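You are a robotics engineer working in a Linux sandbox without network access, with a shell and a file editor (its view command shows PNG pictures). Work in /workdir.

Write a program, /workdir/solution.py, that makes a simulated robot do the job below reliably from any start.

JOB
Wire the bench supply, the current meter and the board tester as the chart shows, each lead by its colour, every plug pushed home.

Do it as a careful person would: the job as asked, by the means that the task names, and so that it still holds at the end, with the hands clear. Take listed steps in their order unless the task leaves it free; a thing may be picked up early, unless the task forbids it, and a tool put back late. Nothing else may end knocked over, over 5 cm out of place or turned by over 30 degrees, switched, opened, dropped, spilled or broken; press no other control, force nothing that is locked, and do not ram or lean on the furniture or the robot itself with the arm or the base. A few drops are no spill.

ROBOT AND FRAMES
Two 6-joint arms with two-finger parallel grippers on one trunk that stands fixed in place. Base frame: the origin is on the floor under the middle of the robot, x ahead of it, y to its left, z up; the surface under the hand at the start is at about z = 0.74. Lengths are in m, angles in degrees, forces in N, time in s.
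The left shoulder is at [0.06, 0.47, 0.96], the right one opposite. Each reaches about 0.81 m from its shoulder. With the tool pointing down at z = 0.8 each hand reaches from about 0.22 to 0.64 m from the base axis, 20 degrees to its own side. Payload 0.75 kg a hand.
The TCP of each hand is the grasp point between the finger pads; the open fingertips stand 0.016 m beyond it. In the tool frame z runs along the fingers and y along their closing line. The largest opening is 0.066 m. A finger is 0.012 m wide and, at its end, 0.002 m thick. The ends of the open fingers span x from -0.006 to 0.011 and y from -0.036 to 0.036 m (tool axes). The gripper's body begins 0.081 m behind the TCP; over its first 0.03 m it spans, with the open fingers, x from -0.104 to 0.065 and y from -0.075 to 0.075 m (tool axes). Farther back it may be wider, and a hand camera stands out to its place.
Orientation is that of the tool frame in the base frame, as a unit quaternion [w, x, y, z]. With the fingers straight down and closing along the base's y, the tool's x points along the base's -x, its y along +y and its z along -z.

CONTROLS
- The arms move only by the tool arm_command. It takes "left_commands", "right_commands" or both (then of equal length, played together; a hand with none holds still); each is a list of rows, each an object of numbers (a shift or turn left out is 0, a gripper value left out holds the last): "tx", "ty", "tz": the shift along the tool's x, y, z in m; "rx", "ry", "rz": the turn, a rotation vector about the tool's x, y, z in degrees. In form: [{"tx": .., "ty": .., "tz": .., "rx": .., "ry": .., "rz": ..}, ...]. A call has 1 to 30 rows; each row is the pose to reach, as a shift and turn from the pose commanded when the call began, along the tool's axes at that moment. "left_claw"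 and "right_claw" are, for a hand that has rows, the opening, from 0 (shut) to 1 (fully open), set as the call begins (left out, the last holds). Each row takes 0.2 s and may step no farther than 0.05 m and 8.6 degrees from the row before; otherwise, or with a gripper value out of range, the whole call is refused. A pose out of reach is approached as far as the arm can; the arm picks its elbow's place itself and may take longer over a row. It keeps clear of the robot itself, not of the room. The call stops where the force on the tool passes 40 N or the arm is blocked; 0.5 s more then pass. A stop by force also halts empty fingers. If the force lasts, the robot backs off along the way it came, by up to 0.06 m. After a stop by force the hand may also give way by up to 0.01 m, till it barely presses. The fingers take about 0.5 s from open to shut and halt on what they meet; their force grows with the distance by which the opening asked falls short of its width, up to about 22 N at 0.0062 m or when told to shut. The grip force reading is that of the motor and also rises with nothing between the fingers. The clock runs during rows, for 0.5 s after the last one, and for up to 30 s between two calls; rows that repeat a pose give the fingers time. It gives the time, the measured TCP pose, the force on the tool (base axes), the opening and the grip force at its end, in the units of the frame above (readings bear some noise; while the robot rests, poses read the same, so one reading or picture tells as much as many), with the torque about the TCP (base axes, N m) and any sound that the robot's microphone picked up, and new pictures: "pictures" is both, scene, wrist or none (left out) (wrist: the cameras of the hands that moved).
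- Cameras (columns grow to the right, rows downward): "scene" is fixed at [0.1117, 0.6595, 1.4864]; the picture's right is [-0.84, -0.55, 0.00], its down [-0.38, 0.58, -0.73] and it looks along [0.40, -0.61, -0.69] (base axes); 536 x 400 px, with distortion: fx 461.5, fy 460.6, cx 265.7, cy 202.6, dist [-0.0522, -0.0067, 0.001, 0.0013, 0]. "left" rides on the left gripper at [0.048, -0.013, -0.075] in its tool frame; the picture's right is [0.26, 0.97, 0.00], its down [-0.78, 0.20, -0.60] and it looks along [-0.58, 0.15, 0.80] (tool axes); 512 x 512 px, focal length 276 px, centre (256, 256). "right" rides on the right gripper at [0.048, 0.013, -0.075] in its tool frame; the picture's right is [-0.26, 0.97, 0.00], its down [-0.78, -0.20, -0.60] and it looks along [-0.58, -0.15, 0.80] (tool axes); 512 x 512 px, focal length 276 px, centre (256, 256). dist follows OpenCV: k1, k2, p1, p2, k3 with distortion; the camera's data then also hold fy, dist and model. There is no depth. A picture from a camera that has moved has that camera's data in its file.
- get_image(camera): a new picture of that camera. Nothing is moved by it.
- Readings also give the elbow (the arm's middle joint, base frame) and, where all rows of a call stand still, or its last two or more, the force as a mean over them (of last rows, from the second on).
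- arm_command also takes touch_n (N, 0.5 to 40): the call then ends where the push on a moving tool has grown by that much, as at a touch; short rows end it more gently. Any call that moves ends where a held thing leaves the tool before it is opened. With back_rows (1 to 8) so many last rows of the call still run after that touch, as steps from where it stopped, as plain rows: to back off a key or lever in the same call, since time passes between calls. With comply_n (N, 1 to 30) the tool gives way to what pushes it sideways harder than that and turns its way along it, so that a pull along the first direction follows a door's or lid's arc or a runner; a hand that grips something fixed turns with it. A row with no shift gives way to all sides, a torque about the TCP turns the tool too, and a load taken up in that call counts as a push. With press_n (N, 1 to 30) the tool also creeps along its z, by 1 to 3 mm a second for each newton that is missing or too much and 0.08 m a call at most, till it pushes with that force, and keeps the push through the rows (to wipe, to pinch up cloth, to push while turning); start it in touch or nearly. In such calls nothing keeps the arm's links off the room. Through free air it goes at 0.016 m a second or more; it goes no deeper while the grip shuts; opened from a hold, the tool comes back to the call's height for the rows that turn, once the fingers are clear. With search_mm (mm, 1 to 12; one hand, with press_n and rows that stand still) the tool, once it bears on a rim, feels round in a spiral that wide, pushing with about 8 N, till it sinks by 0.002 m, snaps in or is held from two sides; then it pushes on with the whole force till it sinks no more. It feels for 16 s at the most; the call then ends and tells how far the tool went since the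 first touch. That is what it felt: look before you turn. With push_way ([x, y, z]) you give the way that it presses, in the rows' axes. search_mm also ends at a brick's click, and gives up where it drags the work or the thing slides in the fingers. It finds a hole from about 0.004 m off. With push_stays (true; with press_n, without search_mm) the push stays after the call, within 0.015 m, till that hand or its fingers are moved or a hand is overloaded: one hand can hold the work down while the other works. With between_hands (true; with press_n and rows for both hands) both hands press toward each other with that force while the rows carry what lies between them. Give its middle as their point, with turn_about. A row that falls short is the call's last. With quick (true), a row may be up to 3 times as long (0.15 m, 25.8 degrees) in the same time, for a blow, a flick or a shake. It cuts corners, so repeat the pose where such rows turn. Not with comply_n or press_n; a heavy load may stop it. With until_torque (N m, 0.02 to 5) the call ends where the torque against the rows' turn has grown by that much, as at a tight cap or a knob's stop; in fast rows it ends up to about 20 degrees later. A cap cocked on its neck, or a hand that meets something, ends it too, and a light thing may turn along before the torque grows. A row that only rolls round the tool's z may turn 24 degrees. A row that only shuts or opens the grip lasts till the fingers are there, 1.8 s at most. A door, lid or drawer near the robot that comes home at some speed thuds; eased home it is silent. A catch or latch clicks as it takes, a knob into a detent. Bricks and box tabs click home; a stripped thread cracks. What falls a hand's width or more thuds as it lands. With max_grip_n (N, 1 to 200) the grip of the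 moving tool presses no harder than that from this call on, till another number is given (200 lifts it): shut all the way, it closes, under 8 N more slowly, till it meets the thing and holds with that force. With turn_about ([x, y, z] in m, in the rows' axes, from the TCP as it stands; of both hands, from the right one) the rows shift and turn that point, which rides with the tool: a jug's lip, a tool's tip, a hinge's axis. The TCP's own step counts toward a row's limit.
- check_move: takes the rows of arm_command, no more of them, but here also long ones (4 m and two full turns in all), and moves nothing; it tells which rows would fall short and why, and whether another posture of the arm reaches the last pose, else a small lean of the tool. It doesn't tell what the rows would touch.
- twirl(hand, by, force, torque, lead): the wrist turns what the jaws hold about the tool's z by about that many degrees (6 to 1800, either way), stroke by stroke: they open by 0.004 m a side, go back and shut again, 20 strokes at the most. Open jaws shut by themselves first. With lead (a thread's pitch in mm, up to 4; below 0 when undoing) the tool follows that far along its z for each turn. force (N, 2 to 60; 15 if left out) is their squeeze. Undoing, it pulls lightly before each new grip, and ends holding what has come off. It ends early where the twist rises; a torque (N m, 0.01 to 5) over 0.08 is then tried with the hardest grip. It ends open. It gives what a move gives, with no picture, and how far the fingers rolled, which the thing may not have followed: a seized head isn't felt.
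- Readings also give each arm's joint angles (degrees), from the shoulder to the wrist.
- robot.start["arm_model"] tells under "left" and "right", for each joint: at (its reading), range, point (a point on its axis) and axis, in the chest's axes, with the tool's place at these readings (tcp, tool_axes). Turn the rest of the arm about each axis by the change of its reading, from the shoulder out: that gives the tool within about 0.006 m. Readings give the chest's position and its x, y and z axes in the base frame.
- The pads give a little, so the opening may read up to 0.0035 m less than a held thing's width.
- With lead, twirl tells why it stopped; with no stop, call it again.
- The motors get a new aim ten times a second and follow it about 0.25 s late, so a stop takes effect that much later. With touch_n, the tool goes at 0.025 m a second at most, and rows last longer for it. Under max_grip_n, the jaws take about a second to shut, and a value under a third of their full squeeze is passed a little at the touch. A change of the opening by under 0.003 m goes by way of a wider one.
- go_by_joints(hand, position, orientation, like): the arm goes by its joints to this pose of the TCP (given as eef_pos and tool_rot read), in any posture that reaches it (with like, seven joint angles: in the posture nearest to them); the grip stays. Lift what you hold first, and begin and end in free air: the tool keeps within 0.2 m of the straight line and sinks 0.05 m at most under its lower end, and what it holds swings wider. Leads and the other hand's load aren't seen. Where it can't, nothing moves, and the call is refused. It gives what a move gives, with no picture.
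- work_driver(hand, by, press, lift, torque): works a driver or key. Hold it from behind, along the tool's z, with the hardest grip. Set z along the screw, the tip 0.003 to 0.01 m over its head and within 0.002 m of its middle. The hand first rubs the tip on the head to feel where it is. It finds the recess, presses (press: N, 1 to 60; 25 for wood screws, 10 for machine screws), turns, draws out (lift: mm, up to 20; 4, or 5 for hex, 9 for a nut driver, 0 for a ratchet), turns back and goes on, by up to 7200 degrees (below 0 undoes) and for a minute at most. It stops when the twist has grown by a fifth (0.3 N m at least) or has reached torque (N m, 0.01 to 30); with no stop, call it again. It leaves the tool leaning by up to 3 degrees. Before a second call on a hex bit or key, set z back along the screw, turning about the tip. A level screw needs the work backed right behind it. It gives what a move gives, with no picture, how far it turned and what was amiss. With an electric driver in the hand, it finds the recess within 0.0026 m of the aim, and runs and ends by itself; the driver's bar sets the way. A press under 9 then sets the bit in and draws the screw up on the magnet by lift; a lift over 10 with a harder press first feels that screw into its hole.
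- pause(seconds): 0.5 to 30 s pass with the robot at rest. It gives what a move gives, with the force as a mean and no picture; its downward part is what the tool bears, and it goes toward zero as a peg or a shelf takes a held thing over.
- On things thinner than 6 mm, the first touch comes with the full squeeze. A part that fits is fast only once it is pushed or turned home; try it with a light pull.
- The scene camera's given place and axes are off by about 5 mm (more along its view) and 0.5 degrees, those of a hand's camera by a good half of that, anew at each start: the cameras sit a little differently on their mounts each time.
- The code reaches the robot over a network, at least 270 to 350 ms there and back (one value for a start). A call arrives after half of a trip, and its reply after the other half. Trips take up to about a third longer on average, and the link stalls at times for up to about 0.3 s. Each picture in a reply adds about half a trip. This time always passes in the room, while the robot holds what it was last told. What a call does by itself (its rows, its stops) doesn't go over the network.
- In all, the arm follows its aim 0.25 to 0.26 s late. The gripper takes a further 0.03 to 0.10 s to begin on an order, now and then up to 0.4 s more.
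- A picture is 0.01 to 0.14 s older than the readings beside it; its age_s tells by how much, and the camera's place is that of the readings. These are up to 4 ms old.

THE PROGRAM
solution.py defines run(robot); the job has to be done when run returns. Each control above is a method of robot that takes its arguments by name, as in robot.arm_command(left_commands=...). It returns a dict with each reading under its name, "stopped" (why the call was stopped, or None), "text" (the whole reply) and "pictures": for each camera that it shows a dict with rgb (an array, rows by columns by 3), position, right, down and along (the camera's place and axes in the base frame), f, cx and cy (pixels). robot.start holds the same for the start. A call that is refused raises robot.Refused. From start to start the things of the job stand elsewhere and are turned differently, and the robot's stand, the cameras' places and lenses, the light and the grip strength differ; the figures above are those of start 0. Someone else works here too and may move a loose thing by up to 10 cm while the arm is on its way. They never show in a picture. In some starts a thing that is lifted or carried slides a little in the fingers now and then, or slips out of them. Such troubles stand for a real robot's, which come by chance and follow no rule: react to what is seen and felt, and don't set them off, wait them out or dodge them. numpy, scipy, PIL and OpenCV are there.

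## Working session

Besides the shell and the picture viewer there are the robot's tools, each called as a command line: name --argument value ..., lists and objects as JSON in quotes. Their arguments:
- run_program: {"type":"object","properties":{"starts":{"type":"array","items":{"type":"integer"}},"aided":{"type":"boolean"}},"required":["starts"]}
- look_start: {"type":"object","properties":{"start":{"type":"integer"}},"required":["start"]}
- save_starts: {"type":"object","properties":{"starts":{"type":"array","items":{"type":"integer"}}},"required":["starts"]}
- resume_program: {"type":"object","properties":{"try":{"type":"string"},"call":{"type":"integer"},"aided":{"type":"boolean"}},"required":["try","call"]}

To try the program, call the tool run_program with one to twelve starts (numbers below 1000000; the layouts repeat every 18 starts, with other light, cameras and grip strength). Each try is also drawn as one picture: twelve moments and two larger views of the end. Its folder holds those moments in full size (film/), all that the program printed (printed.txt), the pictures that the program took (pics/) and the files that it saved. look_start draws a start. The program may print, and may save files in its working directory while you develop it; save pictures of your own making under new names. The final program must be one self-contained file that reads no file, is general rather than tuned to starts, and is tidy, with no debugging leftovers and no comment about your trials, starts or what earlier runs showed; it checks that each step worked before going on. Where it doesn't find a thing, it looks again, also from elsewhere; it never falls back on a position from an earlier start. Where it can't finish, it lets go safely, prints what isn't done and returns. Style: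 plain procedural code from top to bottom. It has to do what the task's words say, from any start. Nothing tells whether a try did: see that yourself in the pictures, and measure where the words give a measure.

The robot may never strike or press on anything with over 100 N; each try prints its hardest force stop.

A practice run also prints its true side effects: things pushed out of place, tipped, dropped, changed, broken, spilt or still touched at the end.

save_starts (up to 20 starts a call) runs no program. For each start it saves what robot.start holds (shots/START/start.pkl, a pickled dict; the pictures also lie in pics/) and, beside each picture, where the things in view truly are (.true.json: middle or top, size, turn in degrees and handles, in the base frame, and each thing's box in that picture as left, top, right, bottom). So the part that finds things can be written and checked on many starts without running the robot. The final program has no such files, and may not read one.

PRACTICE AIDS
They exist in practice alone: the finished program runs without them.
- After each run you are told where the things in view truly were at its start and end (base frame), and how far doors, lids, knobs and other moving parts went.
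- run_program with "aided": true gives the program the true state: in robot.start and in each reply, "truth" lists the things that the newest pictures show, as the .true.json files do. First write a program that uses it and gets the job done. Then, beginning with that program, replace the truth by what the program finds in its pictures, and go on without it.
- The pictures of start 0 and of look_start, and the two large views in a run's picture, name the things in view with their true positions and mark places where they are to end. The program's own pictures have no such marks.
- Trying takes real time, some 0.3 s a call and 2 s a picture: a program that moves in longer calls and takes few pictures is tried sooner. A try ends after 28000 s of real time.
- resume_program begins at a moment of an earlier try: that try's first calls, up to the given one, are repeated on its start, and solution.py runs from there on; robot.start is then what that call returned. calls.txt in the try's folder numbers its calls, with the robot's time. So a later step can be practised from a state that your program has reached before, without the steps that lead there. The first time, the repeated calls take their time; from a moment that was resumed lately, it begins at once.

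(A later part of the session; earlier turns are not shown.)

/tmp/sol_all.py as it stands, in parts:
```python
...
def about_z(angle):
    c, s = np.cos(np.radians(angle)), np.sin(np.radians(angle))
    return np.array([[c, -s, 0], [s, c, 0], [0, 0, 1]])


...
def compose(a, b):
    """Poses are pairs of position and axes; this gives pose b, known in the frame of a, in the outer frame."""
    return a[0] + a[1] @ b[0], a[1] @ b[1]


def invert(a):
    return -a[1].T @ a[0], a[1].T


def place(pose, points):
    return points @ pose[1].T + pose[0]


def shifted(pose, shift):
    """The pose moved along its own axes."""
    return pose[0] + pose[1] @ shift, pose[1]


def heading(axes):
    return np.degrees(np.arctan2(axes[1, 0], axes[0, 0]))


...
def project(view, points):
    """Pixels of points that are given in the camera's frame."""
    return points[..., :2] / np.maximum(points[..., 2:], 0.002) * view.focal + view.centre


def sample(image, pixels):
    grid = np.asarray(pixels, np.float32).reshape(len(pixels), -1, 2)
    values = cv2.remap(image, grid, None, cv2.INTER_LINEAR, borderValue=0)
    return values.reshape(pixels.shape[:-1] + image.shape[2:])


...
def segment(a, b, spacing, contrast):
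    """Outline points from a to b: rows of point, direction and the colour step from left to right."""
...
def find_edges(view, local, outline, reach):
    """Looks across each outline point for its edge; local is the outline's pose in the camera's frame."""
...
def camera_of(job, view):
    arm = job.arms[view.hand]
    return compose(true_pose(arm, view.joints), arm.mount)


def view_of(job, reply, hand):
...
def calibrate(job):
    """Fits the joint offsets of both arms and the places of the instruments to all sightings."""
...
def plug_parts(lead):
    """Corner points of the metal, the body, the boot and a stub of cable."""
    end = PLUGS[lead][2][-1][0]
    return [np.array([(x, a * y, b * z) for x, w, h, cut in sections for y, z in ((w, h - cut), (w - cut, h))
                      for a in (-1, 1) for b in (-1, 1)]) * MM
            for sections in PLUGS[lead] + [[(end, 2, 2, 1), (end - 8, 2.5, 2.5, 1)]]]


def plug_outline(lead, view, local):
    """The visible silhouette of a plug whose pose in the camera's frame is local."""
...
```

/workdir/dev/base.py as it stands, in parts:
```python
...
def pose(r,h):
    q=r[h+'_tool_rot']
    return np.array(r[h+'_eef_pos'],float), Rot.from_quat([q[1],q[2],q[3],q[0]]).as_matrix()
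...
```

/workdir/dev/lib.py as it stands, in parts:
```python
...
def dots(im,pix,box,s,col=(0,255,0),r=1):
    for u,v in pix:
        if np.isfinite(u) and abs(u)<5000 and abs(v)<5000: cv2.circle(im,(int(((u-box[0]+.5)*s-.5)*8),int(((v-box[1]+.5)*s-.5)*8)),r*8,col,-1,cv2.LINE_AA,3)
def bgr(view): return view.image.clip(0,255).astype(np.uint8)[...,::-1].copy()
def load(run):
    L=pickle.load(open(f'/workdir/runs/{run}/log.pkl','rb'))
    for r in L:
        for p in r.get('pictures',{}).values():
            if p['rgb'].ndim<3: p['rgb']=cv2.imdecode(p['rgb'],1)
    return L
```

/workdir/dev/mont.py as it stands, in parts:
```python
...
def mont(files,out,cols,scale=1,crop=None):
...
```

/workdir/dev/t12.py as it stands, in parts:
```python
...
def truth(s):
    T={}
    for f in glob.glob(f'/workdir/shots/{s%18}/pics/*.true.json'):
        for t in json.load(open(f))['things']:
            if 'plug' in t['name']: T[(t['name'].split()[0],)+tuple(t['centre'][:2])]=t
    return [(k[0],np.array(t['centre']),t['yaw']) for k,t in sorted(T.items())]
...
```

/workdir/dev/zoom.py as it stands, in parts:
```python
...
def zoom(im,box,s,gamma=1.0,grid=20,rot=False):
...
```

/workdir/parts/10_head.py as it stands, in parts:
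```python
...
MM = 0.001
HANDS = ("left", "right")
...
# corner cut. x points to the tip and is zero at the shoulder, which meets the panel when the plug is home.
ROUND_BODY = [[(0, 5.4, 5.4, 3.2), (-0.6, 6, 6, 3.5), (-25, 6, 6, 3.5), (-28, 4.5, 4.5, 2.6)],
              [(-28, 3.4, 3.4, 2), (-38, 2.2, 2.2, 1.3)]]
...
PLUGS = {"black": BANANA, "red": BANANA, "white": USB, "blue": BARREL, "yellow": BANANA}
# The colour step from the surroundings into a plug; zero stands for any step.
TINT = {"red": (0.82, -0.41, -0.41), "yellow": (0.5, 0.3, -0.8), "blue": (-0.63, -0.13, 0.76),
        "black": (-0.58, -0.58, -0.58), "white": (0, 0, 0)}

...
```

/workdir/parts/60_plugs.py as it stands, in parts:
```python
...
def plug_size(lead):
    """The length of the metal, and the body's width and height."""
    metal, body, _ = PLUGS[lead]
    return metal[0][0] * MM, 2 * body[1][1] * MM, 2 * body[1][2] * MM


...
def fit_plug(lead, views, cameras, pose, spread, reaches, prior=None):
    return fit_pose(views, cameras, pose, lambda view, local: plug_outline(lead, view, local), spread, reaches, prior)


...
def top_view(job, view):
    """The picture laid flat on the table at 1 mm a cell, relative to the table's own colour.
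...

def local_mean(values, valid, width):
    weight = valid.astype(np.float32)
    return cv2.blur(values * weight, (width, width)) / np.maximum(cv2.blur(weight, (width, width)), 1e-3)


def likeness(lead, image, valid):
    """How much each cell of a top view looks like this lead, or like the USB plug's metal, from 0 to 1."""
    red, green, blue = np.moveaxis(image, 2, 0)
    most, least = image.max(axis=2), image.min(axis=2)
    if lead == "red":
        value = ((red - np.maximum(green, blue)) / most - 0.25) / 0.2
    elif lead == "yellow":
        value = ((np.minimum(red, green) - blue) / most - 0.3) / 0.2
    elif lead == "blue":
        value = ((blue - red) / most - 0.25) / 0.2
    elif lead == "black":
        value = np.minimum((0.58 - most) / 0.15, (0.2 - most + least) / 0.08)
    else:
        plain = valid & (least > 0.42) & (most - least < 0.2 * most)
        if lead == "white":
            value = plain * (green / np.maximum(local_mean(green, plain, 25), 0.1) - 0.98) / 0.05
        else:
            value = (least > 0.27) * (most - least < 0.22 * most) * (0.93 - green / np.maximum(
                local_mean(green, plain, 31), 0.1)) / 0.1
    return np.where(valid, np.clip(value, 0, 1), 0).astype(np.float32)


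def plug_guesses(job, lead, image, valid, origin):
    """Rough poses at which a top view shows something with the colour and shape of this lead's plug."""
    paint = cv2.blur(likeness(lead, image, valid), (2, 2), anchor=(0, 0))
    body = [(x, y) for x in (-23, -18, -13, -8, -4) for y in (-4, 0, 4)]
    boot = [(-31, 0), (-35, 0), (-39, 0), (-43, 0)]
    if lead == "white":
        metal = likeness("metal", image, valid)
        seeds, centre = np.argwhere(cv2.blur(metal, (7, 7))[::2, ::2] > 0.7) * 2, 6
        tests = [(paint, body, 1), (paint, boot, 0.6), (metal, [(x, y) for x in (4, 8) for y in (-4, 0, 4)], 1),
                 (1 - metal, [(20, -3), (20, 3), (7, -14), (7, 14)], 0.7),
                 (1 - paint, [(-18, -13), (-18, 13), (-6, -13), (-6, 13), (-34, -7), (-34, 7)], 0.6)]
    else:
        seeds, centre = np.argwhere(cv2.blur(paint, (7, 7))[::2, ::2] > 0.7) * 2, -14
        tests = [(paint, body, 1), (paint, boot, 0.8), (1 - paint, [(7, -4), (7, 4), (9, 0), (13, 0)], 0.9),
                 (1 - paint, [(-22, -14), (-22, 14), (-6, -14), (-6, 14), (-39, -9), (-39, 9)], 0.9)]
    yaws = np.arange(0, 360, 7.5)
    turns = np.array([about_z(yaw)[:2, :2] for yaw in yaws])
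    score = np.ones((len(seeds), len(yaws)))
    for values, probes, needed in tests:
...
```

```bash
cd /workdir; cat dev/lib.py dev/wrap.py dev/build.py dev/x_calib.py dev/t9.py dev/t12.py dev/t13.py; ls /tmp/*.pkl
```

```text
import glob,os,pickle,sys
def source(upto=99):
    return ''.join(open(f).read() for f in sorted(glob.glob('/workdir/parts/*.py')) if int(os.path.basename(f)[:2])<=upto)
exec(compile(source(),'/tmp/sol_all.py','exec'),globals())
open('/tmp/sol_all.py','w').write(source())
np.set_printoptions(suppress=True,precision=2,linewidth=220,floatmode='fixed')
from mont import mont
from zoom import zoom
def dots(im,pix,box,s,col=(0,255,0),r=1):
    for u,v in pix:
        if np.isfinite(u) and abs(u)<5000 and abs(v)<5000: cv2.circle(im,(int(((u-box[0]+.5)*s-.5)*8),int(((v-box[1]+.5)*s-.5)*8)),r*8,col,-1,cv2.LINE_AA,3)
def bgr(view): return view.image.clip(0,255).astype(np.uint8)[...,::-1].copy()
def load(run):
    L=pickle.load(open(f'/workdir/runs/{run}/log.pkl','rb'))
    for r in L:
        for p in r.get('pictures',{}).values():
            if p['rgb'].ndim<3: p['rgb']=cv2.imdecode(p['rgb'],1)
    return L


# ---- dev wrapper
import pickle as _pickle, traceback as _traceback
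class _Tap:
    def __init__(s, robot):
        s._r = robot; s.start = robot.start; s.Refused = robot.Refused; s.log = [dict(robot.start, call=('start', {}))]; s.tag=''
    def __getattr__(s, name):
        f = getattr(s._r, name)
        def g(**kw):
            r = f(**kw)
            e = dict(r, call=(name, kw), tag=s.tag)
            e['pictures'] = {k: dict(p, rgb=cv2.imencode('.png', p['rgb'])[1]) for k, p in r.get('pictures', {}).items()}
            if len(s.log) > 1 and _JOB: s.log[-1]['aim'] = {h: a.aim.copy() for h, a in _JOB[0].arms.items()}
            s.log.append(e)
            return r
        return g
_JOB = []
_run, _new_job = run, new_job
def new_job(robot):
    _JOB[:] = [_new_job(robot)]
    return _JOB[0]
def run(robot):
    tap = _Tap(robot)
    try:
        _run(tap)
    except Exception:
        print(_traceback.format_exc()[-1500:])
    finally:
        if _JOB: tap.log[-1]['aim'] = {h: a.aim.copy() for h, a in _JOB[0].arms.items()}
        _pickle.dump(tap.log, open('log.pkl', 'wb'))
"""build.py [final | script.py]: writes solution.py"""
import glob,sys
s=''.join(open(f).read() for f in sorted(glob.glob('/workdir/parts/*.py')))
if sys.argv[1:]!=['final']:
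    for f in sys.argv[1:]: s+='\n\n'+open(f).read()
    s+=open('/workdir/dev/wrap.py').read()
compile(s,'solution.py','exec')
open('/workdir/solution.py','w').write(s)
def run(robot):
    job=new_job(robot)
    for h in HANDS:
        take_aim(job,h,0.0)
        go(job,h,(np.array([.28,.38*SIDE[h],1.0]),tool_axes(0,0)),OPEN_GAP)
    for h in HANDS:
        s=SIDE[h];arm=job.arms[h];V=[]
        for x,y,z,yaw,pitch in ((.36,.16,.93,10,35),(.38,.02,.92,-5,35)):
            go(job,h,(np.array([x,y*s,z]),tool_axes(yaw*s,pitch)),picture=True);V.append(look(job,h))
        print(h,calibrate_mount(arm,V))
        for v in V: sight_boxes(job,v);calibrate(job)
        print({n:(b[0]*1000).round(1).tolist() for n,b in job.boxes.items()})
        own='meter' if s>0 else 'tester'
        for name,dy,back,up,yaw,pitch,roll in ((own,.03,.07,.02,0,30,0),(own,-.03,.05,.0,0,30,0),(own,0,.07,.06,0,0,0),(own,0,.08,.05,50,20,0),(own,0,.08,.05,-50,30,0),(own,0,.09,.02,0,20,20),(own,0,.15,.02,0,35,0),(own,0,.10,.08,-75,10,0),
              ('supply',.06,.07,.02,0,30,0),('supply',.02,.05,.0,0,30,0),('supply',.0,.08,.02,-45,30,0),('supply',.06,.12,.06,30,10,0),('supply',.04,.1,.03,0,20,-20),('supply',.0,.16,.03,0,35,0),('supply',.05,.12,.10,-75,20,0)):
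            if name not in job.boxes: continue
            R=tool_axes(yaw*s,pitch,roll*s)
            p=job.boxes[name][0]+[0,dy*s,up]-about_z(yaw*s)[:,0]*back
            p[0]=min(p[0],job.boxes[name][0][0]-(.05 if yaw==0 else .075))
            for _ in range(8):
                if joints_for(arm,(p,R))[2]>36: break
                p=p+[-.005,.01*s,0]
            q=joints_for(arm,(p,R));path=glide(h,arm.aim,q)
            if not all(reachable(k) for k in path): print('skip',name,yaw,pitch,q.round());continue
            go(job,h,(p,R),picture=True);sight_boxes(job,look(job,h));calibrate(job)
        go(job,h,(np.array([.33,.2*s,.95]),tool_axes(0,0)))
        for x,y,z,yaw in ((.33,.2,.93,-90),(.27,.25,1.0,-120),(.40,.1,.88,-130)):
            robot.tag='platform';go(job,h,(np.array([x,y*s,z]),tool_axes(yaw*s,10)),picture=True)
        robot.tag=''
        go(job,h,(np.array([.28,.38*s,1.0]),tool_axes(0,0)))
    print(len(job.sightings),{n:(b[0]*1000).round(1).tolist() for n,b in job.boxes.items()})
    h='left';o=forward(h,job.arms[h].aim)
    for x in (.14,.18,.22,.26):
      for y in (.0,.3):
        R=tool_axes(-90,0);rows=[]
        for z in (1.0,.92,.88,.84,.80,.76):
            rows.append(dict(zip(("tx", "ty", "tz", "rx", "ry", "rz"),np.r_[o[1].T@([x,y,z]-o[0]),turn_between(o[1],R)].tolist())))
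        print(x,y,robot.check_move(left_commands=rows)['text'][:260].replace('\n',' '))
import sys; sys.path.insert(0,'dev')
from lib import *
from caltest import report,slips
def build(f):
    L=load(f)
    job=new_job(SimpleNamespace(start=L[0]));job.V=[]
    for h in HANDS:
        V=[view_of(job,r,h) for r in L[1:] if h in r.get('pictures',{}) and r[h+'_finger_gap']>.06 and r['tag']=='']
        calibrate_mount(job.arms[h],V[:6])
        for k,v in enumerate(V):
            v.clear=clear_of_fingers(v,job.arms[h].mount)
            n=len(job.sightings);sight_boxes(job,v)
            if k<5: calibrate(job)
            for s in job.sightings[n:]: s.view=v
            job.V.append(v)
    calibrate(job)
    return job
if __name__=='__main__':
  for f in sys.argv[1:]:
    job=build(f);print(f,len(job.V),len(job.sightings));report(job)
    S=slips(job);W=np.einsum("nij,nj->ni", [s.weight for s in job.sightings], S)
    print('   rms',np.sqrt((S**2).mean(0)),'chi',np.sqrt((W**2).mean(0)))
    job.robot=job.reply=None;pickle.dump(job,open(f'/tmp/job_{f}.pkl','wb'))
import sys; sys.path.insert(0,'dev')
from lib import *
import json
def truth(s):
    T={}
    for f in glob.glob(f'/workdir/shots/{s%18}/pics/*.true.json'):
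        for t in json.load(open(f))['things']:
            if 'plug' in t['name']: T[(t['name'].split()[0],)+tuple(t['centre'][:2])]=t
    return [(k[0],np.array(t['centre']),t['yaw']) for k,t in sorted(T.items())]
if __name__=='__main__':
  C={}
  for s in (0,4,10):
    job=pickle.load(open(f'/tmp/job_013_start{s}.pkl','rb'))
    for v in job.V:
        cam=camera_of(job,v)
        for n,c,yaw in truth(s):
            P=place(invert(cam),c[None]);px=project(v,P)[0]
            if P[0,2]>.03 and (px>70).all() and (px<440).all() and sample(v.clear,px[None])[0]>30:
                box=(int(px[0])-70,int(px[1])-50,int(px[0])+70,int(px[1])+50)
                C.setdefault(n,[]).append((P[0,2],zoom(bgr(v),box,2.6,.8,0)[::-1,::-1]))
  ims=[]
  for n in C: ims+=([i for _,i in sorted(C[n],key=lambda a:a[0])]+[np.zeros((9,9,3),np.uint8)]*5)[:5]
  mont(ims,'v/a.png',5)
import sys; sys.path.insert(0,'dev')
from lib import *
from t12 import truth
import time
OUT=[]
for s,dx,dy in ((0,0,0),(4,50,50),(10,0,-50)):
    job=pickle.load(open(f'/tmp/job_013_start{s}.pkl','rb'));job.filled=set()
    B=job.boxes['supply'];G=compose(B,invert((np.array([492+dx,40+dy,784])*MM,np.eye(3))))
    T=[(n,place(G,c),y) for n,c,y in truth(s)]
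    t=time.time()
    for k,v in enumerate(job.V):
        flat=top_view(job,v)
        for lead in PLUGS:
            F=find_plugs(job,v,lead,flat);hit=set()
            for p in F:
                mid=place(p.pose,np.array([(PLUGS[lead][0][0][0]+PLUGS[lead][2][-1][0])/2*MM,0,0]))
                d,i=min((np.linalg.norm(mid-c),i) for i,(n,c,y) in enumerate(T) if n==lead)
                e=p.pose[1].T@(mid-T[i][1])/MM;dyaw=(heading(p.pose[1])-T[i][2])%180-90
                ok=d<.006 and abs(dyaw)<12
                if ok:hit.add(i)
                OUT.append(SimpleNamespace(s=s,k=k,lead=lead,ok=ok,p=p,e=e,dyaw=dyaw,i=i,miss=False))
            for i,(n,c,y) in enumerate(T):
                if n==lead and i not in hit:
                    cell=np.round((c[:2]-flat[2])/MM+np.outer([-24,0,24],[-np.sin(np.radians(y)),np.cos(np.radians(y))])).astype(int)
                    if (cell>0).all() and (cell<flat[1].shape).all() and flat[1][cell[:,0],cell[:,1]].all(): OUT.append(SimpleNamespace(s=s,k=k,lead=lead,ok=False,miss=True,c=c,i=i))
    print(s,(time.time()-t)/len(job.V))
pickle.dump(OUT,open('/tmp/det.pkl','wb'))
for lead in PLUGS:
    g=[o for o in OUT if o.lead==lead and o.ok];b=[o for o in OUT if o.lead==lead and not o.ok and not o.miss];m=[o for o in OUT if o.lead==lead and o.miss]
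    print(lead,len(g),len(b),len(m),'err',np.mean([np.r_[o.e,o.dyaw] for o in g],0),np.std([np.r_[o.e,o.dyaw] for o in g],0))
    print('  good share',np.percentile([o.p.share for o in g],[0,10,50,90]),'score',np.percentile([o.p.score for o in g],[0,10,50,90]))
    print('  bad',[(round(o.p.share,2),round(o.p.score,2)) for o in sorted(b,key=lambda o:-o.p.share*o.p.score)[:8]])
    print('  miss',[(o.s,o.k,o.i) for o in m])
/tmp/det.pkl
/tmp/job_004_start0.pkl
/tmp/job_011_start10.pkl
/tmp/job_011_start14.pkl
/tmp/job_011_start17.pkl
/tmp/job_011_start4.pkl
/tmp/job_013_start0.pkl
/tmp/job_013_start10.pkl
/tmp/job_013_start4.pkl
/tmp/ob.pkl
```

View /workdir/start0/pics/000_scene.png

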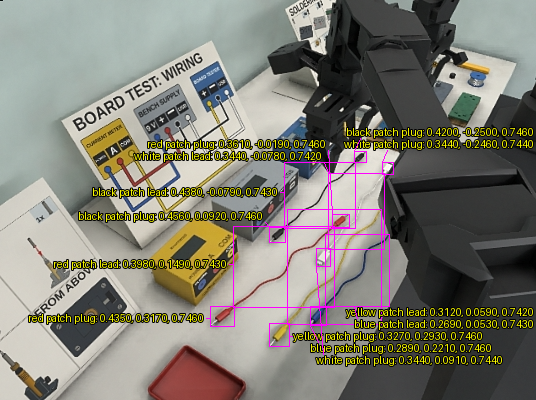

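```bash
cd /workdir; cat dev/zoom.py dev/mont.py; cat > dev/t14.py <<'E'
import sys; sys.path.insert(0,'dev')
from lib import *
OUT=pickle.load(open('/tmp/det.pkl','rb'))
J={s:pickle.load(open(f'/tmp/job_013_start{s}.pkl','rb')) for s in (0,4,10)}
def show(o,half=(60,45),sc=2.5):
    job=J[o.s];v=job.V[o.k];cam=camera_of(job,v);loc=compose(invert(cam),o.p.pose)
    c=project(v,place(loc,np.array([[-.012,0,0]])))[0]
    c=np.clip(c,half,512-np.array(half));box=(int(c[0]-half[0]),int(c[1]-half[1]),int(c[0]+half[0]),int(c[1]+half[1]))
    im=zoom(bgr(v),box,sc,.8,0)
    dots(im,project(v,place(loc,plug_outline(o.lead,v,loc)[:,:3])),box,sc)
    im=im[::-1,::-1].copy()
    cv2.putText(im,f'{o.s}/{o.k} {o.lead} sh{o.p.share:.2f} sc{o.p.score:.2f} n{o.p.count} d{loc[0][2]*1000:.0f}',(2,12),0,.42,(0,255,255),1)
    return im
if __name__=='__main__':
    ims=[]
    for lead in PLUGS:
        b=sorted([o for o in OUT if o.lead==lead and not o.ok and not o.miss],key=lambda o:-o.p.share*o.p.score)
        ims+=([show(o) for o in b[:5]]+[np.zeros((9,9,3),np.uint8)]*5)[:5]
    mont(ims,'v/a.png',5)
E
python3 dev/t14.py
```

```text
import cv2,numpy as np
def zoom(im,box,s,gamma=1.0,grid=20,rot=False):
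    x0,y0,x1,y1=box
    o=cv2.resize(im[y0:y1,x0:x1],None,fx=s,fy=s,interpolation=cv2.INTER_CUBIC)
    o=(255*(o/255.)**gamma).astype(np.uint8)
    if grid:
        for x in range(-(-x0//grid)*grid,x1,grid):
            X=int((x-x0+.5)*s);cv2.line(o,(X,0),(X,8),(255,0,255),1);cv2.putText(o,str(x),(X-12,20),0,0.35,(255,0,255),1)
            for y in range(-(-y0//grid)*grid,y1,grid): cv2.circle(o,(X,int((y-y0+.5)*s)),1,(0,255,0),-1)
        for y in range(-(-y0//grid)*grid,y1,grid):
            Y=int((y-y0+.5)*s);cv2.putText(o,str(y),(2,Y+4),0,0.35,(255,0,255),1)
    return o
import sys,cv2,numpy as np
def mont(files,out,cols,scale=1,crop=None):
    ims=[]
    for f in files:
        im=cv2.imread(f) if isinstance(f,str) else f
        if crop: im=im[crop[1]:crop[3],crop[0]:crop[2]]
        im=cv2.resize(im,None,fx=scale,fy=scale,interpolation=cv2.INTER_CUBIC if scale>=1 else cv2.INTER_AREA)
        ims.append(im)
    h=max(i.shape[0] for i in ims);w=max(i.shape[1] for i in ims)
    rows=(len(ims)+cols-1)//cols
    o=np.zeros((rows*h,cols*w,3),np.uint8)
    for k,im in enumerate(ims):
        o[k//cols*h:k//cols*h+im.shape[0],k%cols*w:k%cols*w+im.shape[1]]=im
    cv2.imwrite(out,o)
if __name__=='__main__':
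    mont(sys.argv[4:],sys.argv[1],int(sys.argv[2]),float(sys.argv[3]))
```

View /workdir/v/a.png

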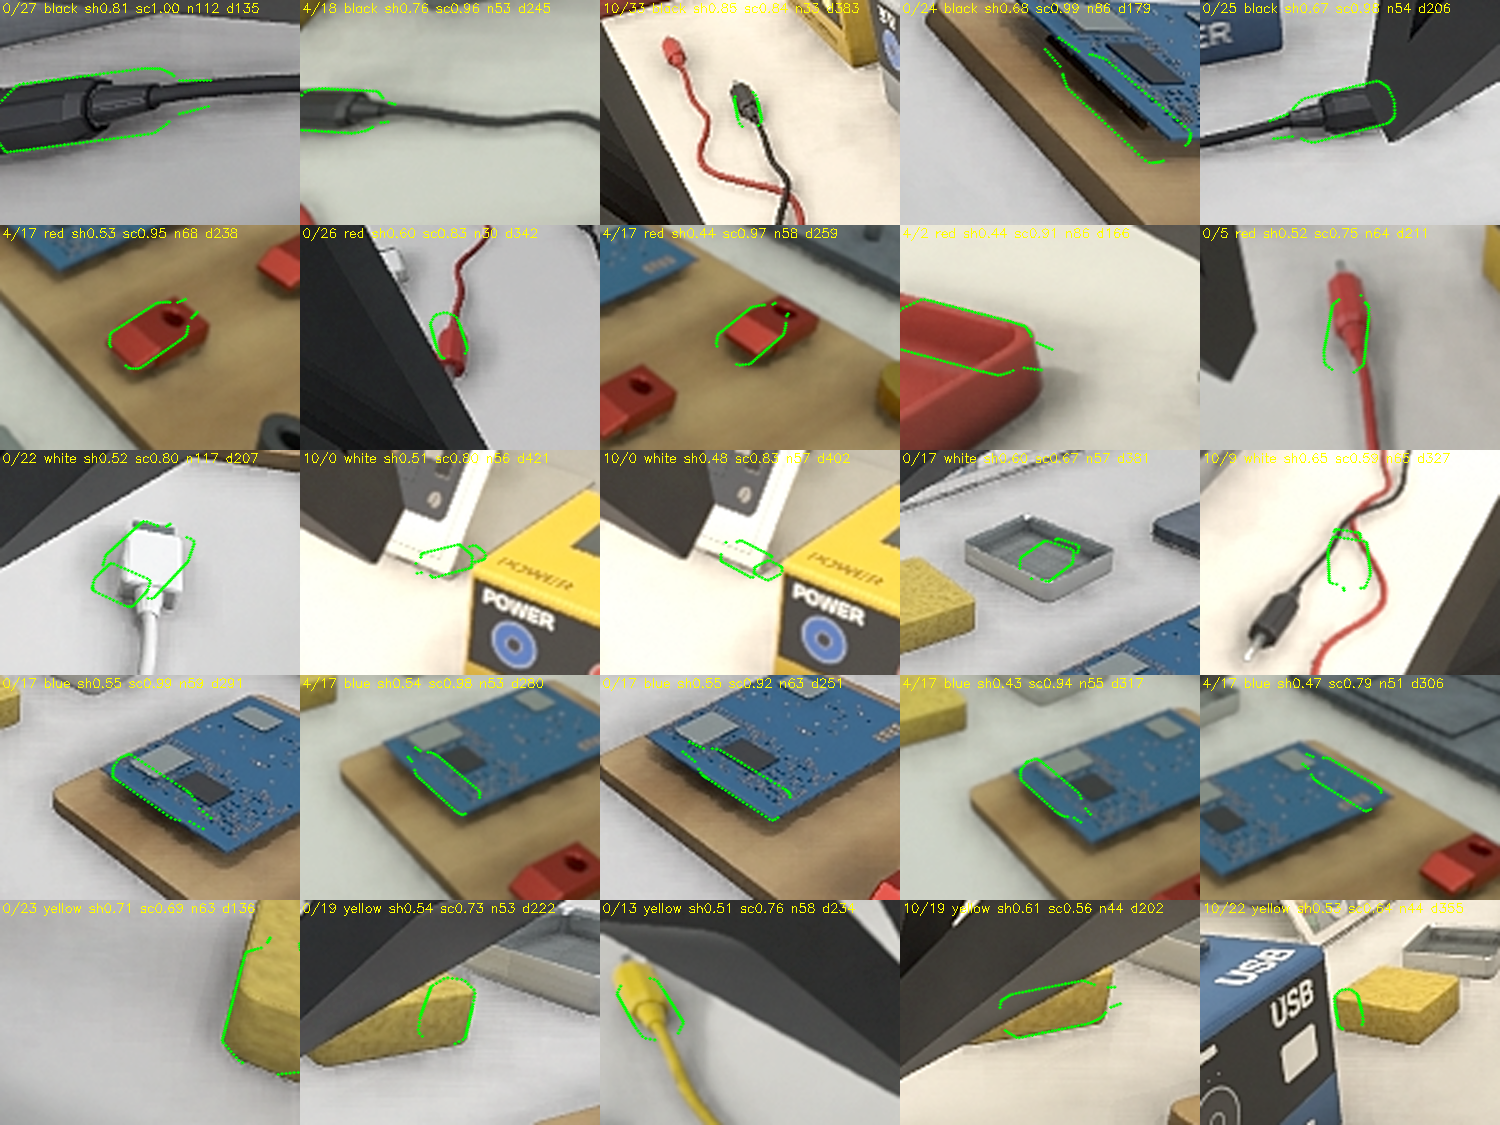

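```bash
cd /workdir; cat > dev/t15.py <<'E'
from t14 import *
ims=[]
for lead in ('white','white2','blue','red','black'):
    b=[o for o in OUT if o.lead==lead.strip('2') and o.ok]
    b.sort(key=lambda o:np.linalg.norm(o.p.pose[0]-camera_of(J[o.s],J[o.s].V[o.k])[0]))
    if lead=='white2': b=b[5:]
    ims+=([show(o,(60,45),2.5) for o in b[:5]]+[np.zeros((9,9,3),np.uint8)]*5)[:5]
mont(ims,'v/a.png',5)
E
python3 dev/t15.py
```

```text
(no output)
```

View /workdir/v/a.png

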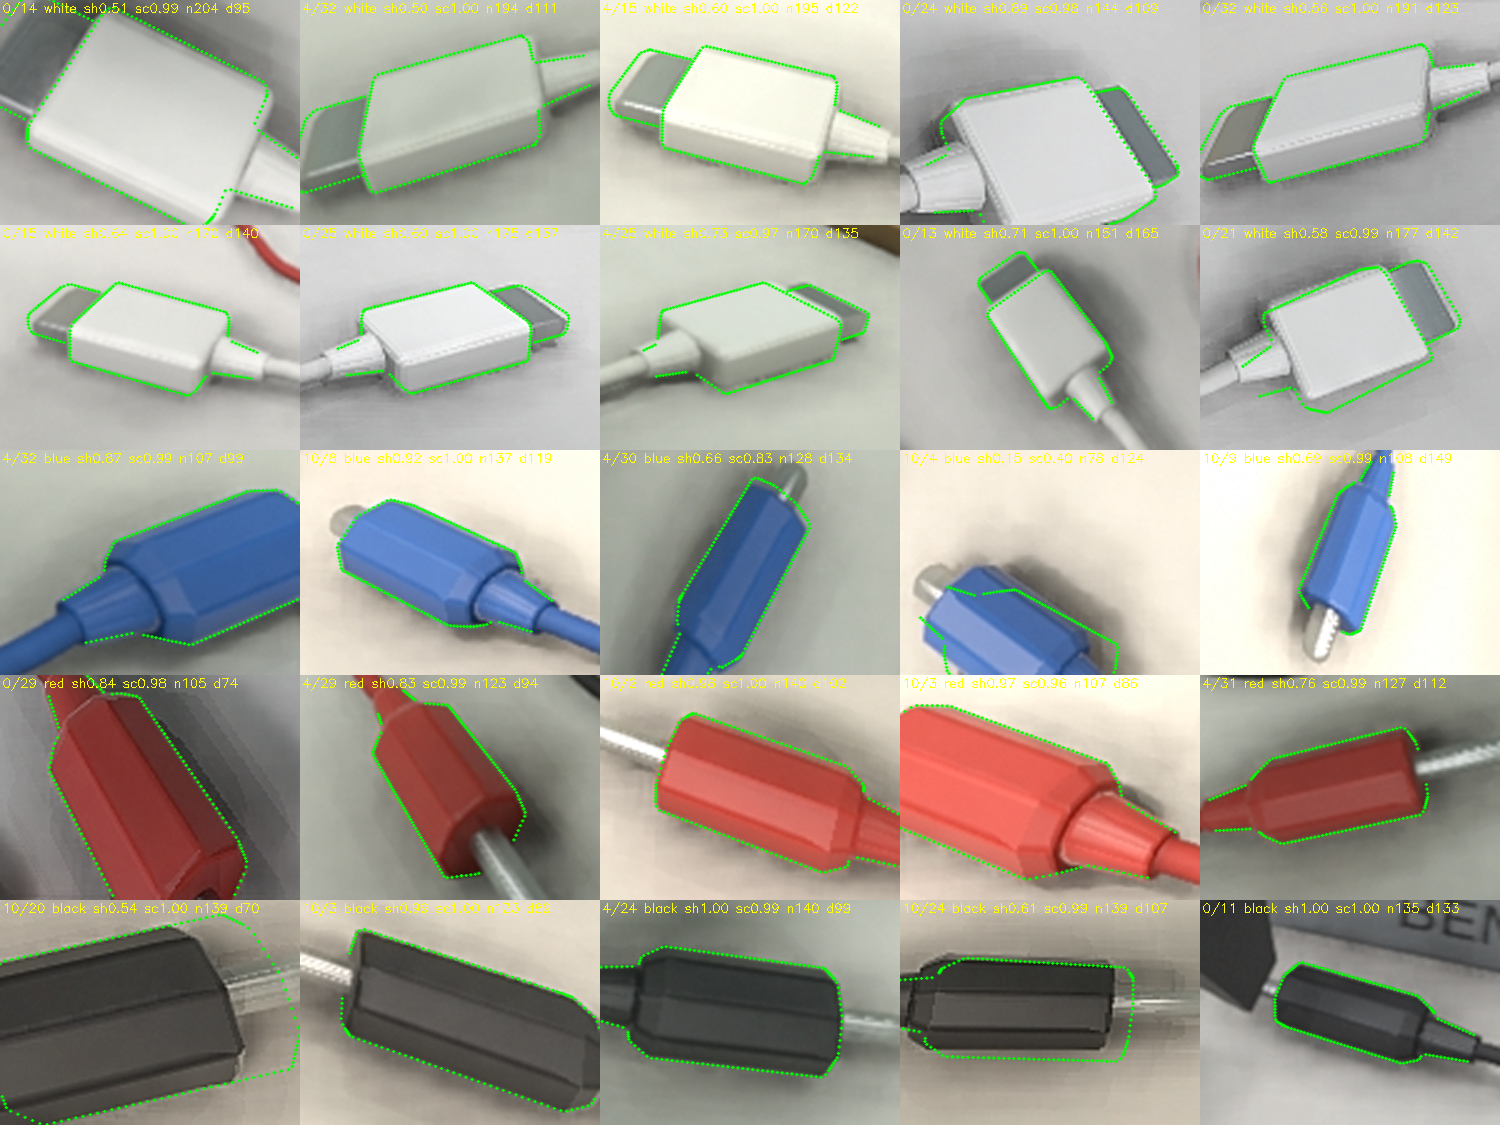

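```bash
cd /workdir; cat > dev/t16.py <<'E'
from t14 import *
import lib
# fit the shape: silhouette points are re-made for every shape, edges found once per iteration
def round_shape(p):
    w,f,l1,l2,w2,b1,l3,b2,pin,pr,ch=p
    k=.586
    return [[(pin,pr-ch,pr-ch,k*(pr-ch)),(pin-ch*1.3,pr,pr,k*pr),(0,pr,pr,k*pr)],
            [(0,w-f,w-f,k*(w-f)),(-f,w,w,k*w),(-l1,w,w,k*w),(-l2,w2,w2,k*w2)],[(-l2,b1,b1,k*b1),(-l3,b2,b2,k*b2)]]
def usb_shape(p):
    w,h,f,l,b1,l3,b2,pin,mw,mh,ch=p;k=.586
    return [[(pin,mw-ch,mh-ch*.7,.4),(pin-ch*1.5,mw,mh,.5),(0,mw,mh,.5)],[(0,w-f,h-f,f),(-f,w,h,f),(-l+f,w,h,f),(-l,w-f,h-f,f)],[(-l,b1,b1,k*b1),(-l3,b2,b2,k*b2)]]
def outline(lead,v,loc):
    parts=plug_parts(lead)
    o=plug_outline(lead,v,loc)
    if lead=='white': return o
    px=project(v,place(loc,parts[0])).astype(np.float32);c=parts[0][cv2.convexHull(px,returnPoints=False)[:,0]]
    m=np.vstack([segment(a,b,.7*MM,(0,0,0)) for a,b in zip(c,np.roll(c,-1,0)) if np.linalg.norm(b-a)>2e-4])
    hull=cv2.convexHull(project(v,place(loc,parts[1])).astype(np.float32))
    keep=[cv2.pointPolygonTest(hull,tuple(map(float,q)),True)<-1.5 for q in project(v,place(loc,m[:,:3]))]
    return np.vstack([o,m[keep]])
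def sd(lead,v,loc,pix):
    best=[]
    for part in plug_parts(lead)[:3]:
        px=project(v,place(loc,part));b=px[cv2.convexHull(px.astype(np.float32),returnPoints=False)[:,0]]
        side=np.roll(b,-1,0)-b;off=pix[:,None]-b
        best.append(-((side[:,0]*off[...,1]-side[:,1]*off[...,0])/np.maximum(np.hypot(*side.T),1e-6)).min(1))
    return np.array(best)
for leads,shape,p0 in ((('red','yellow','black'),round_shape,[6,.6,25,28,4.5,3.4,38,2.2,15,2,1]),(('blue',),round_shape,[6,.6,25,28,4.5,3.4,38,2.2,9,2.7,.8]),(('white',),usb_shape,[8,4.5,.7,26,3.4,36,2.2,10.5,6,2.3,.8])):
    O=[o for o in OUT if o.lead in leads and o.ok and o.p.share>(.82 if len(leads)>1 else .5) and np.linalg.norm(o.p.pose[0]-camera_of(J[o.s],J[o.s].V[o.k])[0])<.19 and (o.s,o.k,o.lead) not in [(0,21,'white')]][:16]
    p=np.array(p0,float);X=np.zeros((len(O),3))
    def setshape(p):
        for l in leads: PLUGS[l]=shape(p)
    cams=[invert(camera_of(J[o.s],J[o.s].V[o.k])) for o in O]
    def loc(k,x,p):
        pos=O[k].p.pose[0].copy();pos[2]=J[O[k].s].table+p[1 if leads==('white',) else 0]*MM
        return compose(cams[k],compose((pos,about_z(heading(O[k].p.pose[1]))),(np.r_[x[:2],0]*MM,about_z(x[2]))))
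    for it,reach in enumerate((4,3,2,2)):
        setshape(p);E=[]
        for k,o in enumerate(O):
            v=J[o.s].V[o.k];l=loc(k,X[k],p);e=find_edges(v,l,outline(o.lead,v,l),reach)
            part=np.abs(sd(o.lead,v,l,project(v,place(l,e.points)))).argmin(0);E.append((e,part))
        def res(z):
            setshape(z[:len(p)]);r=[(z[:len(p)]-p0)/3]
            for k,o in enumerate(O):
                e,part=E[k];r.append(sd(o.lead,J[o.s].V[o.k],loc(k,z[len(p)+3*k:][:3],z),e.pixels)[part,np.arange(len(part))]*e.weight)
            return np.concatenate(r)
        z=least_squares(res,np.r_[p,X.ravel()],loss='cauchy',f_scale=.6,diff_step=None,max_nfev=6,x_scale=1).x
        p=z[:len(p)];X=z[len(p):].reshape(-1,3)
    print(leads,len(O),p,np.median(np.abs(res(z))))
E
time python3 dev/t16.py
```

```text
('red', 'yellow', 'black') 16 [ 5.84  0.83 24.75 27.79  4.46  3.44 38.01  2.25 16.05  0.88  0.26] 0.16620648722969494
('blue',) 3 [ 5.86  1.05 25.10 27.71  4.76  3.53 38.01  2.25  9.89  2.68  1.81] 0.15659411619098135
('white',) 8 [ 7.82  4.25  1.15 27.60  3.57 37.12  2.41  8.82  6.56  1.97  1.26] 0.15110289686727174
real	0m5.972s
user	0m8.150s
sys	0m0.291s
```

```bash
cd /workdir; cat > dev/t17.py <<'E'
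from t14 import *
from t12 import truth
ims=[]
for s,dx,dy in ((10,0,-50),(4,50,50)):
    job=J[s];G=compose(job.boxes['supply'],invert((np.array([492+dx,40+dy,784])*MM,np.eye(3))))
    L=load(f'013_start{s}');V=[view_of(job,r,h) for r in L for h in r.get('pictures',{}) if h in HANDS]
    C=[]
    for v in V:
        cam=camera_of(job,v)
        for n,c,yaw in truth(s):
            if n!='white':continue
            P=place(invert(cam),place(G,c)[None]);px=project(v,P)[0]
            if P[0,2]>.03 and (px>40).all() and (px<470).all() and sample(v.clear,px[None])[0]>12:
                box=(int(px[0])-40,int(px[1])-30,int(px[0])+40,int(px[1])+30)
                im=zoom(bgr(v),box,3.7,1,0)[::-1,::-1].copy();cv2.putText(im,f'{s} {v.hand} d{P[0,2]*1000:.0f}',(2,12),0,.42,(255,0,0),1)
                C.append((P[0,2],im))
    C.sort(key=lambda a:a[0]);print(len(C))
    ims+=([i for _,i in (C if s==10 else C[-5:])]+[np.zeros((9,9,3),np.uint8)]*10)[:10 if s==10 else 5]
mont(ims,'v/a.png',5)
mont([cv2.imread(f'shots/{s}/pics/'+f)[::-1,::-1] for s in (0,10) for f in sorted(os.listdir(f'shots/{s}/pics')) if f.endswith(('left.png','right.png'))],'v/b.png',4,.75)
E
python3 dev/t17.py
```

```text
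13
15
```

View /workdir/v/a.png

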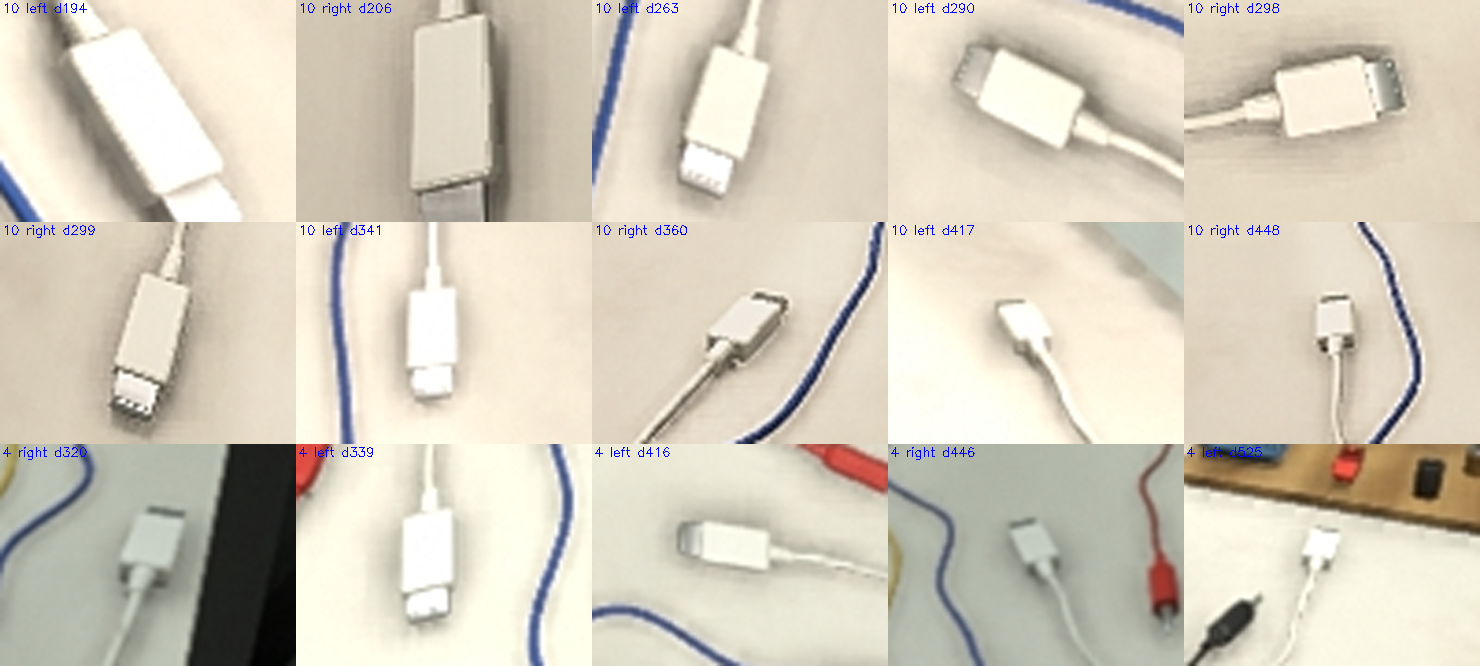

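View /workdir/v/b.png

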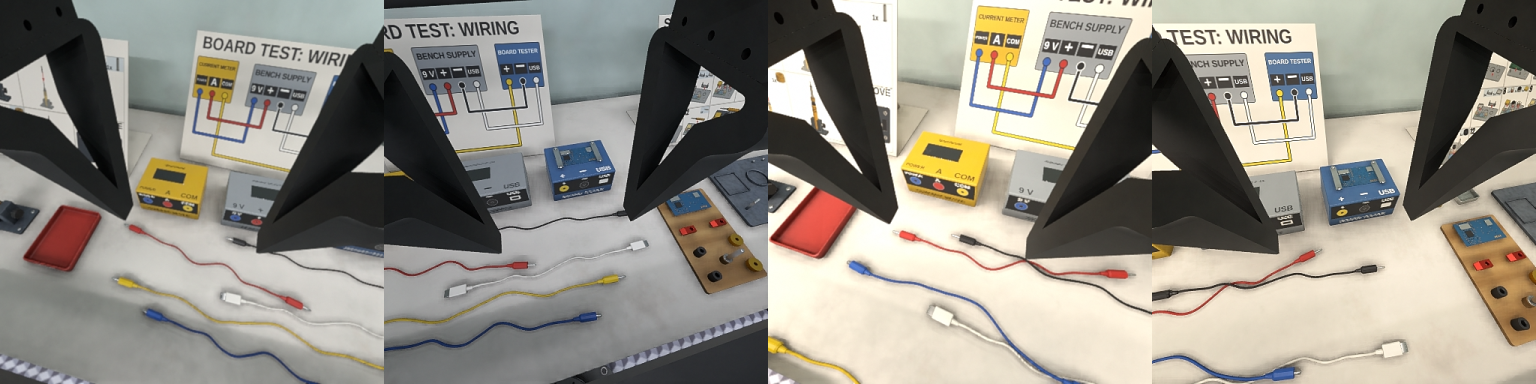

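```bash
cd /workdir; python3 - <<'E'
import re
s=open('parts/10_head.py').read()
a=s.index('ROUND_BODY =');b=s.index('PLUGS =')
s=s[:a]+'''BOOT = [(-28, 3.5, 3.5, 2), (-38, 2.25, 2.25, 1.3)]
ROUND_BODY = [(0, 5.1, 5.1, 3), (-0.8, 5.9, 5.9, 3.45), (-24.8, 5.9, 5.9, 3.45), (-27.8, 4.5, 4.5, 2.6)]
FLAT_BODY = [(0, 6.8, 3.2, 1.1), (-1.1, 7.9, 4.3, 1.1), (-26.6, 7.9, 4.3, 1.1), (-27.7, 6.8, 3.2, 1.1)]
BANANA = [[(16, 0.8, 0.8, 0.5), (14, 2, 2, 1.2), (0, 2, 2, 1.2)], ROUND_BODY, BOOT]
BARREL = [[(10, 1.2, 1.2, 0.7), (7.8, 2.7, 2.7, 1.6), (0, 2.7, 2.7, 1.6)], ROUND_BODY, BOOT]
USB = [[(9, 5.3, 1.1, 0.4), (7.1, 6.5, 2, 0.5), (0, 6.5, 2, 0.5)], FLAT_BODY, BOOT]
'''+s[b:]
s=s.replace('''TINT = {"red": (0.82, -0.41, -0.41), "yellow": (0.5, 0.3, -0.8), "blue": (-0.63, -0.13, 0.76),
        "black": (-0.58, -0.58, -0.58), "white": (0, 0, 0)}''','''TINT = {"red": (0.82, -0.41, -0.41), "yellow": (0.5, 0.3, -0.8), "blue": (-0.63, -0.13, 0.76),
        "black": (-0.35, -0.35, -0.35), "white": (0, 0, 0)}''')
open('parts/10_head.py','w').write(s)
s=open('parts/60_plugs.py').read()
a=s.index('def local_mean')
s=s[:a]+'''def likeness(lead, image, valid):
    """How much each cell of a top view looks like this lead, or like the bare table, from 0 to 1."""
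    red, green, blue = np.moveaxis(image, 2, 0)
    most, least = image.max(axis=2), image.min(axis=2)
    plain = np.minimum((least - 0.35) / 0.1, (least / most - 0.7) / 0.1)
    if lead == "red":
        value = ((red - np.maximum(green, blue)) / most - 0.25) / 0.2
    elif lead == "yellow":
        value = ((np.minimum(red, green) - blue) / most - 0.3) / 0.2
    elif lead == "blue":
        value = ((blue - red) / most - 0.25) / 0.2
    elif lead == "black":
        value = np.minimum((0.58 - most) / 0.15, (0.2 - most + least) / 0.08)
    elif lead == "white":
        weight = (valid & (plain > 0.5)).astype(np.float32)
        around = cv2.blur(green * weight, (23, 23)) / np.maximum(cv2.blur(weight, (23, 23)), 1e-3)
        value = np.minimum(plain, (green / np.maximum(around, 0.1) - 1) / 0.04)
    else:
        return np.where(valid, np.clip(plain, 0, 1), 0.6).astype(np.float32)
    return np.where(valid, np.clip(value, 0, 1), 0).astype(np.float32)


def plug_guesses(job, lead, image, valid, origin):
    """Rough poses at which a top view shows something with the colour and shape of this lead's plug."""
    paint = cv2.blur(likeness(lead, image, valid), (2, 2), anchor=(0, 0))
    beside = [(x, y) for x in (-22, -14, -6) for y in (-13, 13)] + [(-37, -8), (-37, 8)]
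    ahead = [(14, -4), (14, 4)] if lead == "white" else [(7, -4), (7, 4), (9, 0), (13, 0)]
    tests = [(paint, [(x, y) for x in (-23, -18, -13, -8, -4) for y in (-4, 0, 4)], 1),
             (paint, [(-31, 0), (-35, 0), (-39, 0), (-43, 0)], 0.7), (1 - paint, ahead, 0.9), (1 - paint, beside, 0.9),
             (likeness("table", image, valid), [(x, y) for x in (-40, -25, -10, 5) for y in (-19, 19)], 0.7)]
    seeds = np.argwhere(cv2.blur(paint, (7, 7))[::2, ::2] > 0.75) * 2
    yaws = np.arange(0, 360, 7.5)
    turns = np.array([about_z(yaw)[:2, :2] for yaw in yaws])
    score = np.ones((len(seeds), len(yaws)))
    for values, probes, needed in tests:
        offsets = np.round(np.einsum("yij,pj->ypi", turns, np.add(probes, (14, 0)))).astype(int) + 60
        cells = seeds[:, None, None] + offsets
        mean = np.pad(values, 60)[cells[..., 0], cells[..., 1]].mean(axis=2)
        score *= np.minimum(mean / needed, 0.9 + 0.1 * mean)
        seeds, score = seeds[score.max(axis=1) > 0.35], score[score.max(axis=1) > 0.35]
    guesses = []
    while len(seeds) and score.max() > 0.35 and len(guesses) < 7:
        seed, yaw = np.unravel_index(score.argmax(), score.shape)
        position = np.r_[origin + seeds[seed] * MM, job.table + plug_size(lead)[2] / 2]
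        guesses.append((float(score.max()), shifted((position, about_z(yaws[yaw])), [14 * MM, 0, 0])))
        alike = np.cos(np.radians(yaws - yaws[yaw])) > 0
        score[np.outer(np.linalg.norm(seeds - seeds[seed], axis=1) < 16, alike)] = 0
    return guesses


def middle_of(pose):
    return place(pose, np.array([-14 * MM, 0, 0]))


def find_plugs(job, view, lead):
    """The plugs of this lead that the picture shows lying on the table, the surest first."""
    camera = camera_of(job, view)
    fits, found = [], []
    for score, pose in plug_guesses(job, lead, *top_view(job, view)):
        scale = view.focal / np.linalg.norm(pose[0] - camera[0]) * MM
        for spread, reaches in (((4, 4, 0.7, 1, 1.5, 8), (2 + 3 * scale, 2 + 2 * scale, 2 + scale)),
                                ((4, 4, 0.7, 1, 1.5, 8), (2, 2))):
            fit = fit_plug(lead, [view], [camera], pose, spread, reaches)
            pose = fit.pose
        if fit.count > 25:
            fits.append(SimpleNamespace(pose=pose, sureness=fit.share * score, share=fit.share, score=score, count=fit.count))
    for plug in sorted(fits, key=lambda plug: -plug.sureness):
        if all(np.linalg.norm(middle_of(plug.pose) - middle_of(other.pose)) > 0.014 for other in found):
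            found.append(plug)
    return found
'''
open('parts/60_plugs.py','w').write(s)
s=open('dev/t13.py').read()
s=s.replace('find_plugs(job,v,lead,flat)','find_plugs(job,v,lead)')
open('dev/t13.py','w').write(s)
s=open('dev/t9.py').read()
s=s.replace("    calibrate(job)\n    return job","    calibrate(job)\n    job.V+=[view_of(job,r,h) for r in L for h in r.get('pictures',{}) if h in HANDS and r.get('tag','start')!='']\n    return job")
open('dev/t9.py','w').write(s)
E
python3 dev/t9.py 013_start0 013_start4 013_start10 >/dev/null; python3 dev/t13.py; python3 dev/t14.py
```

```text
0 0.6507032939365932
4 0.6246560017267863
10 0.6228956381479899
black 80 265 1 err [-0.07 -0.64 -0.33 -0.08] [1.46 2.49 0.61 1.76]
  good share [0.45 0.99 1.00 1.00] score [0.66 0.93 0.99 1.00]
  bad [(0.74, 0.99), (0.96, 0.59), (0.64, 0.84), (0.67, 0.69), (0.57, 0.8), (0.85, 0.51), (0.72, 0.59), (0.57, 0.74)]
  miss [(0, 26, 0)]
red 76 113 0 err [-0.03  0.81 -0.84 -0.67] [1.33 2.85 0.66 1.20]
  good share [0.61 0.80 0.97 1.00] score [0.68 0.96 1.00 1.00]
  bad [(0.6, 0.82), (0.44, 0.93), (0.77, 0.53), (0.51, 0.76), (0.42, 0.92), (0.53, 0.71), (0.41, 0.84), (0.4, 0.84)]
  miss []
white 37 686 8 err [ 0.33  0.14 -0.60  0.43] [2.41 2.40 0.77 2.53]
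  good share [0.49 0.56 0.77 0.94] score [0.82 0.87 0.98 1.00]
  bad [(0.77, 0.9), (0.71, 0.9), (0.7, 0.9), (0.64, 0.93), (0.66, 0.84), (0.61, 0.89), (0.58, 0.93), (0.58, 0.93)]
  miss [(0, 13, 7), (0, 15, 7), (0, 21, 6), (0, 32, 7), (4, 15, 6), (4, 17, 7), (4, 32, 6), (10, 13, 7)]
blue 31 30 1 err [ 0.64  0.95 -0.43  0.33] [1.40 2.13 0.61 1.09]
  good share [0.19 0.71 0.93 0.99] score [0.39 0.67 0.99 1.00]
  bad [(0.58, 0.92), (0.55, 0.78), (0.55, 0.7), (0.75, 0.48), (0.55, 0.53), (0.46, 0.59), (0.41, 0.65), (0.41, 0.56)]
  miss [(0, 38, 2)]
yellow 22 52 0 err [ 0.30  0.88 -0.61 -0.26] [1.69 1.86 0.50 1.18]
  good share [0.66 0.81 0.94 1.00] score [0.72 0.89 0.97 1.00]
  bad [(0.72, 0.68), (0.61, 0.76), (0.41, 0.85), (0.64, 0.51), (0.42, 0.77), (0.44, 0.64), (0.48, 0.52), (0.5, 0.48)]
  miss []
```

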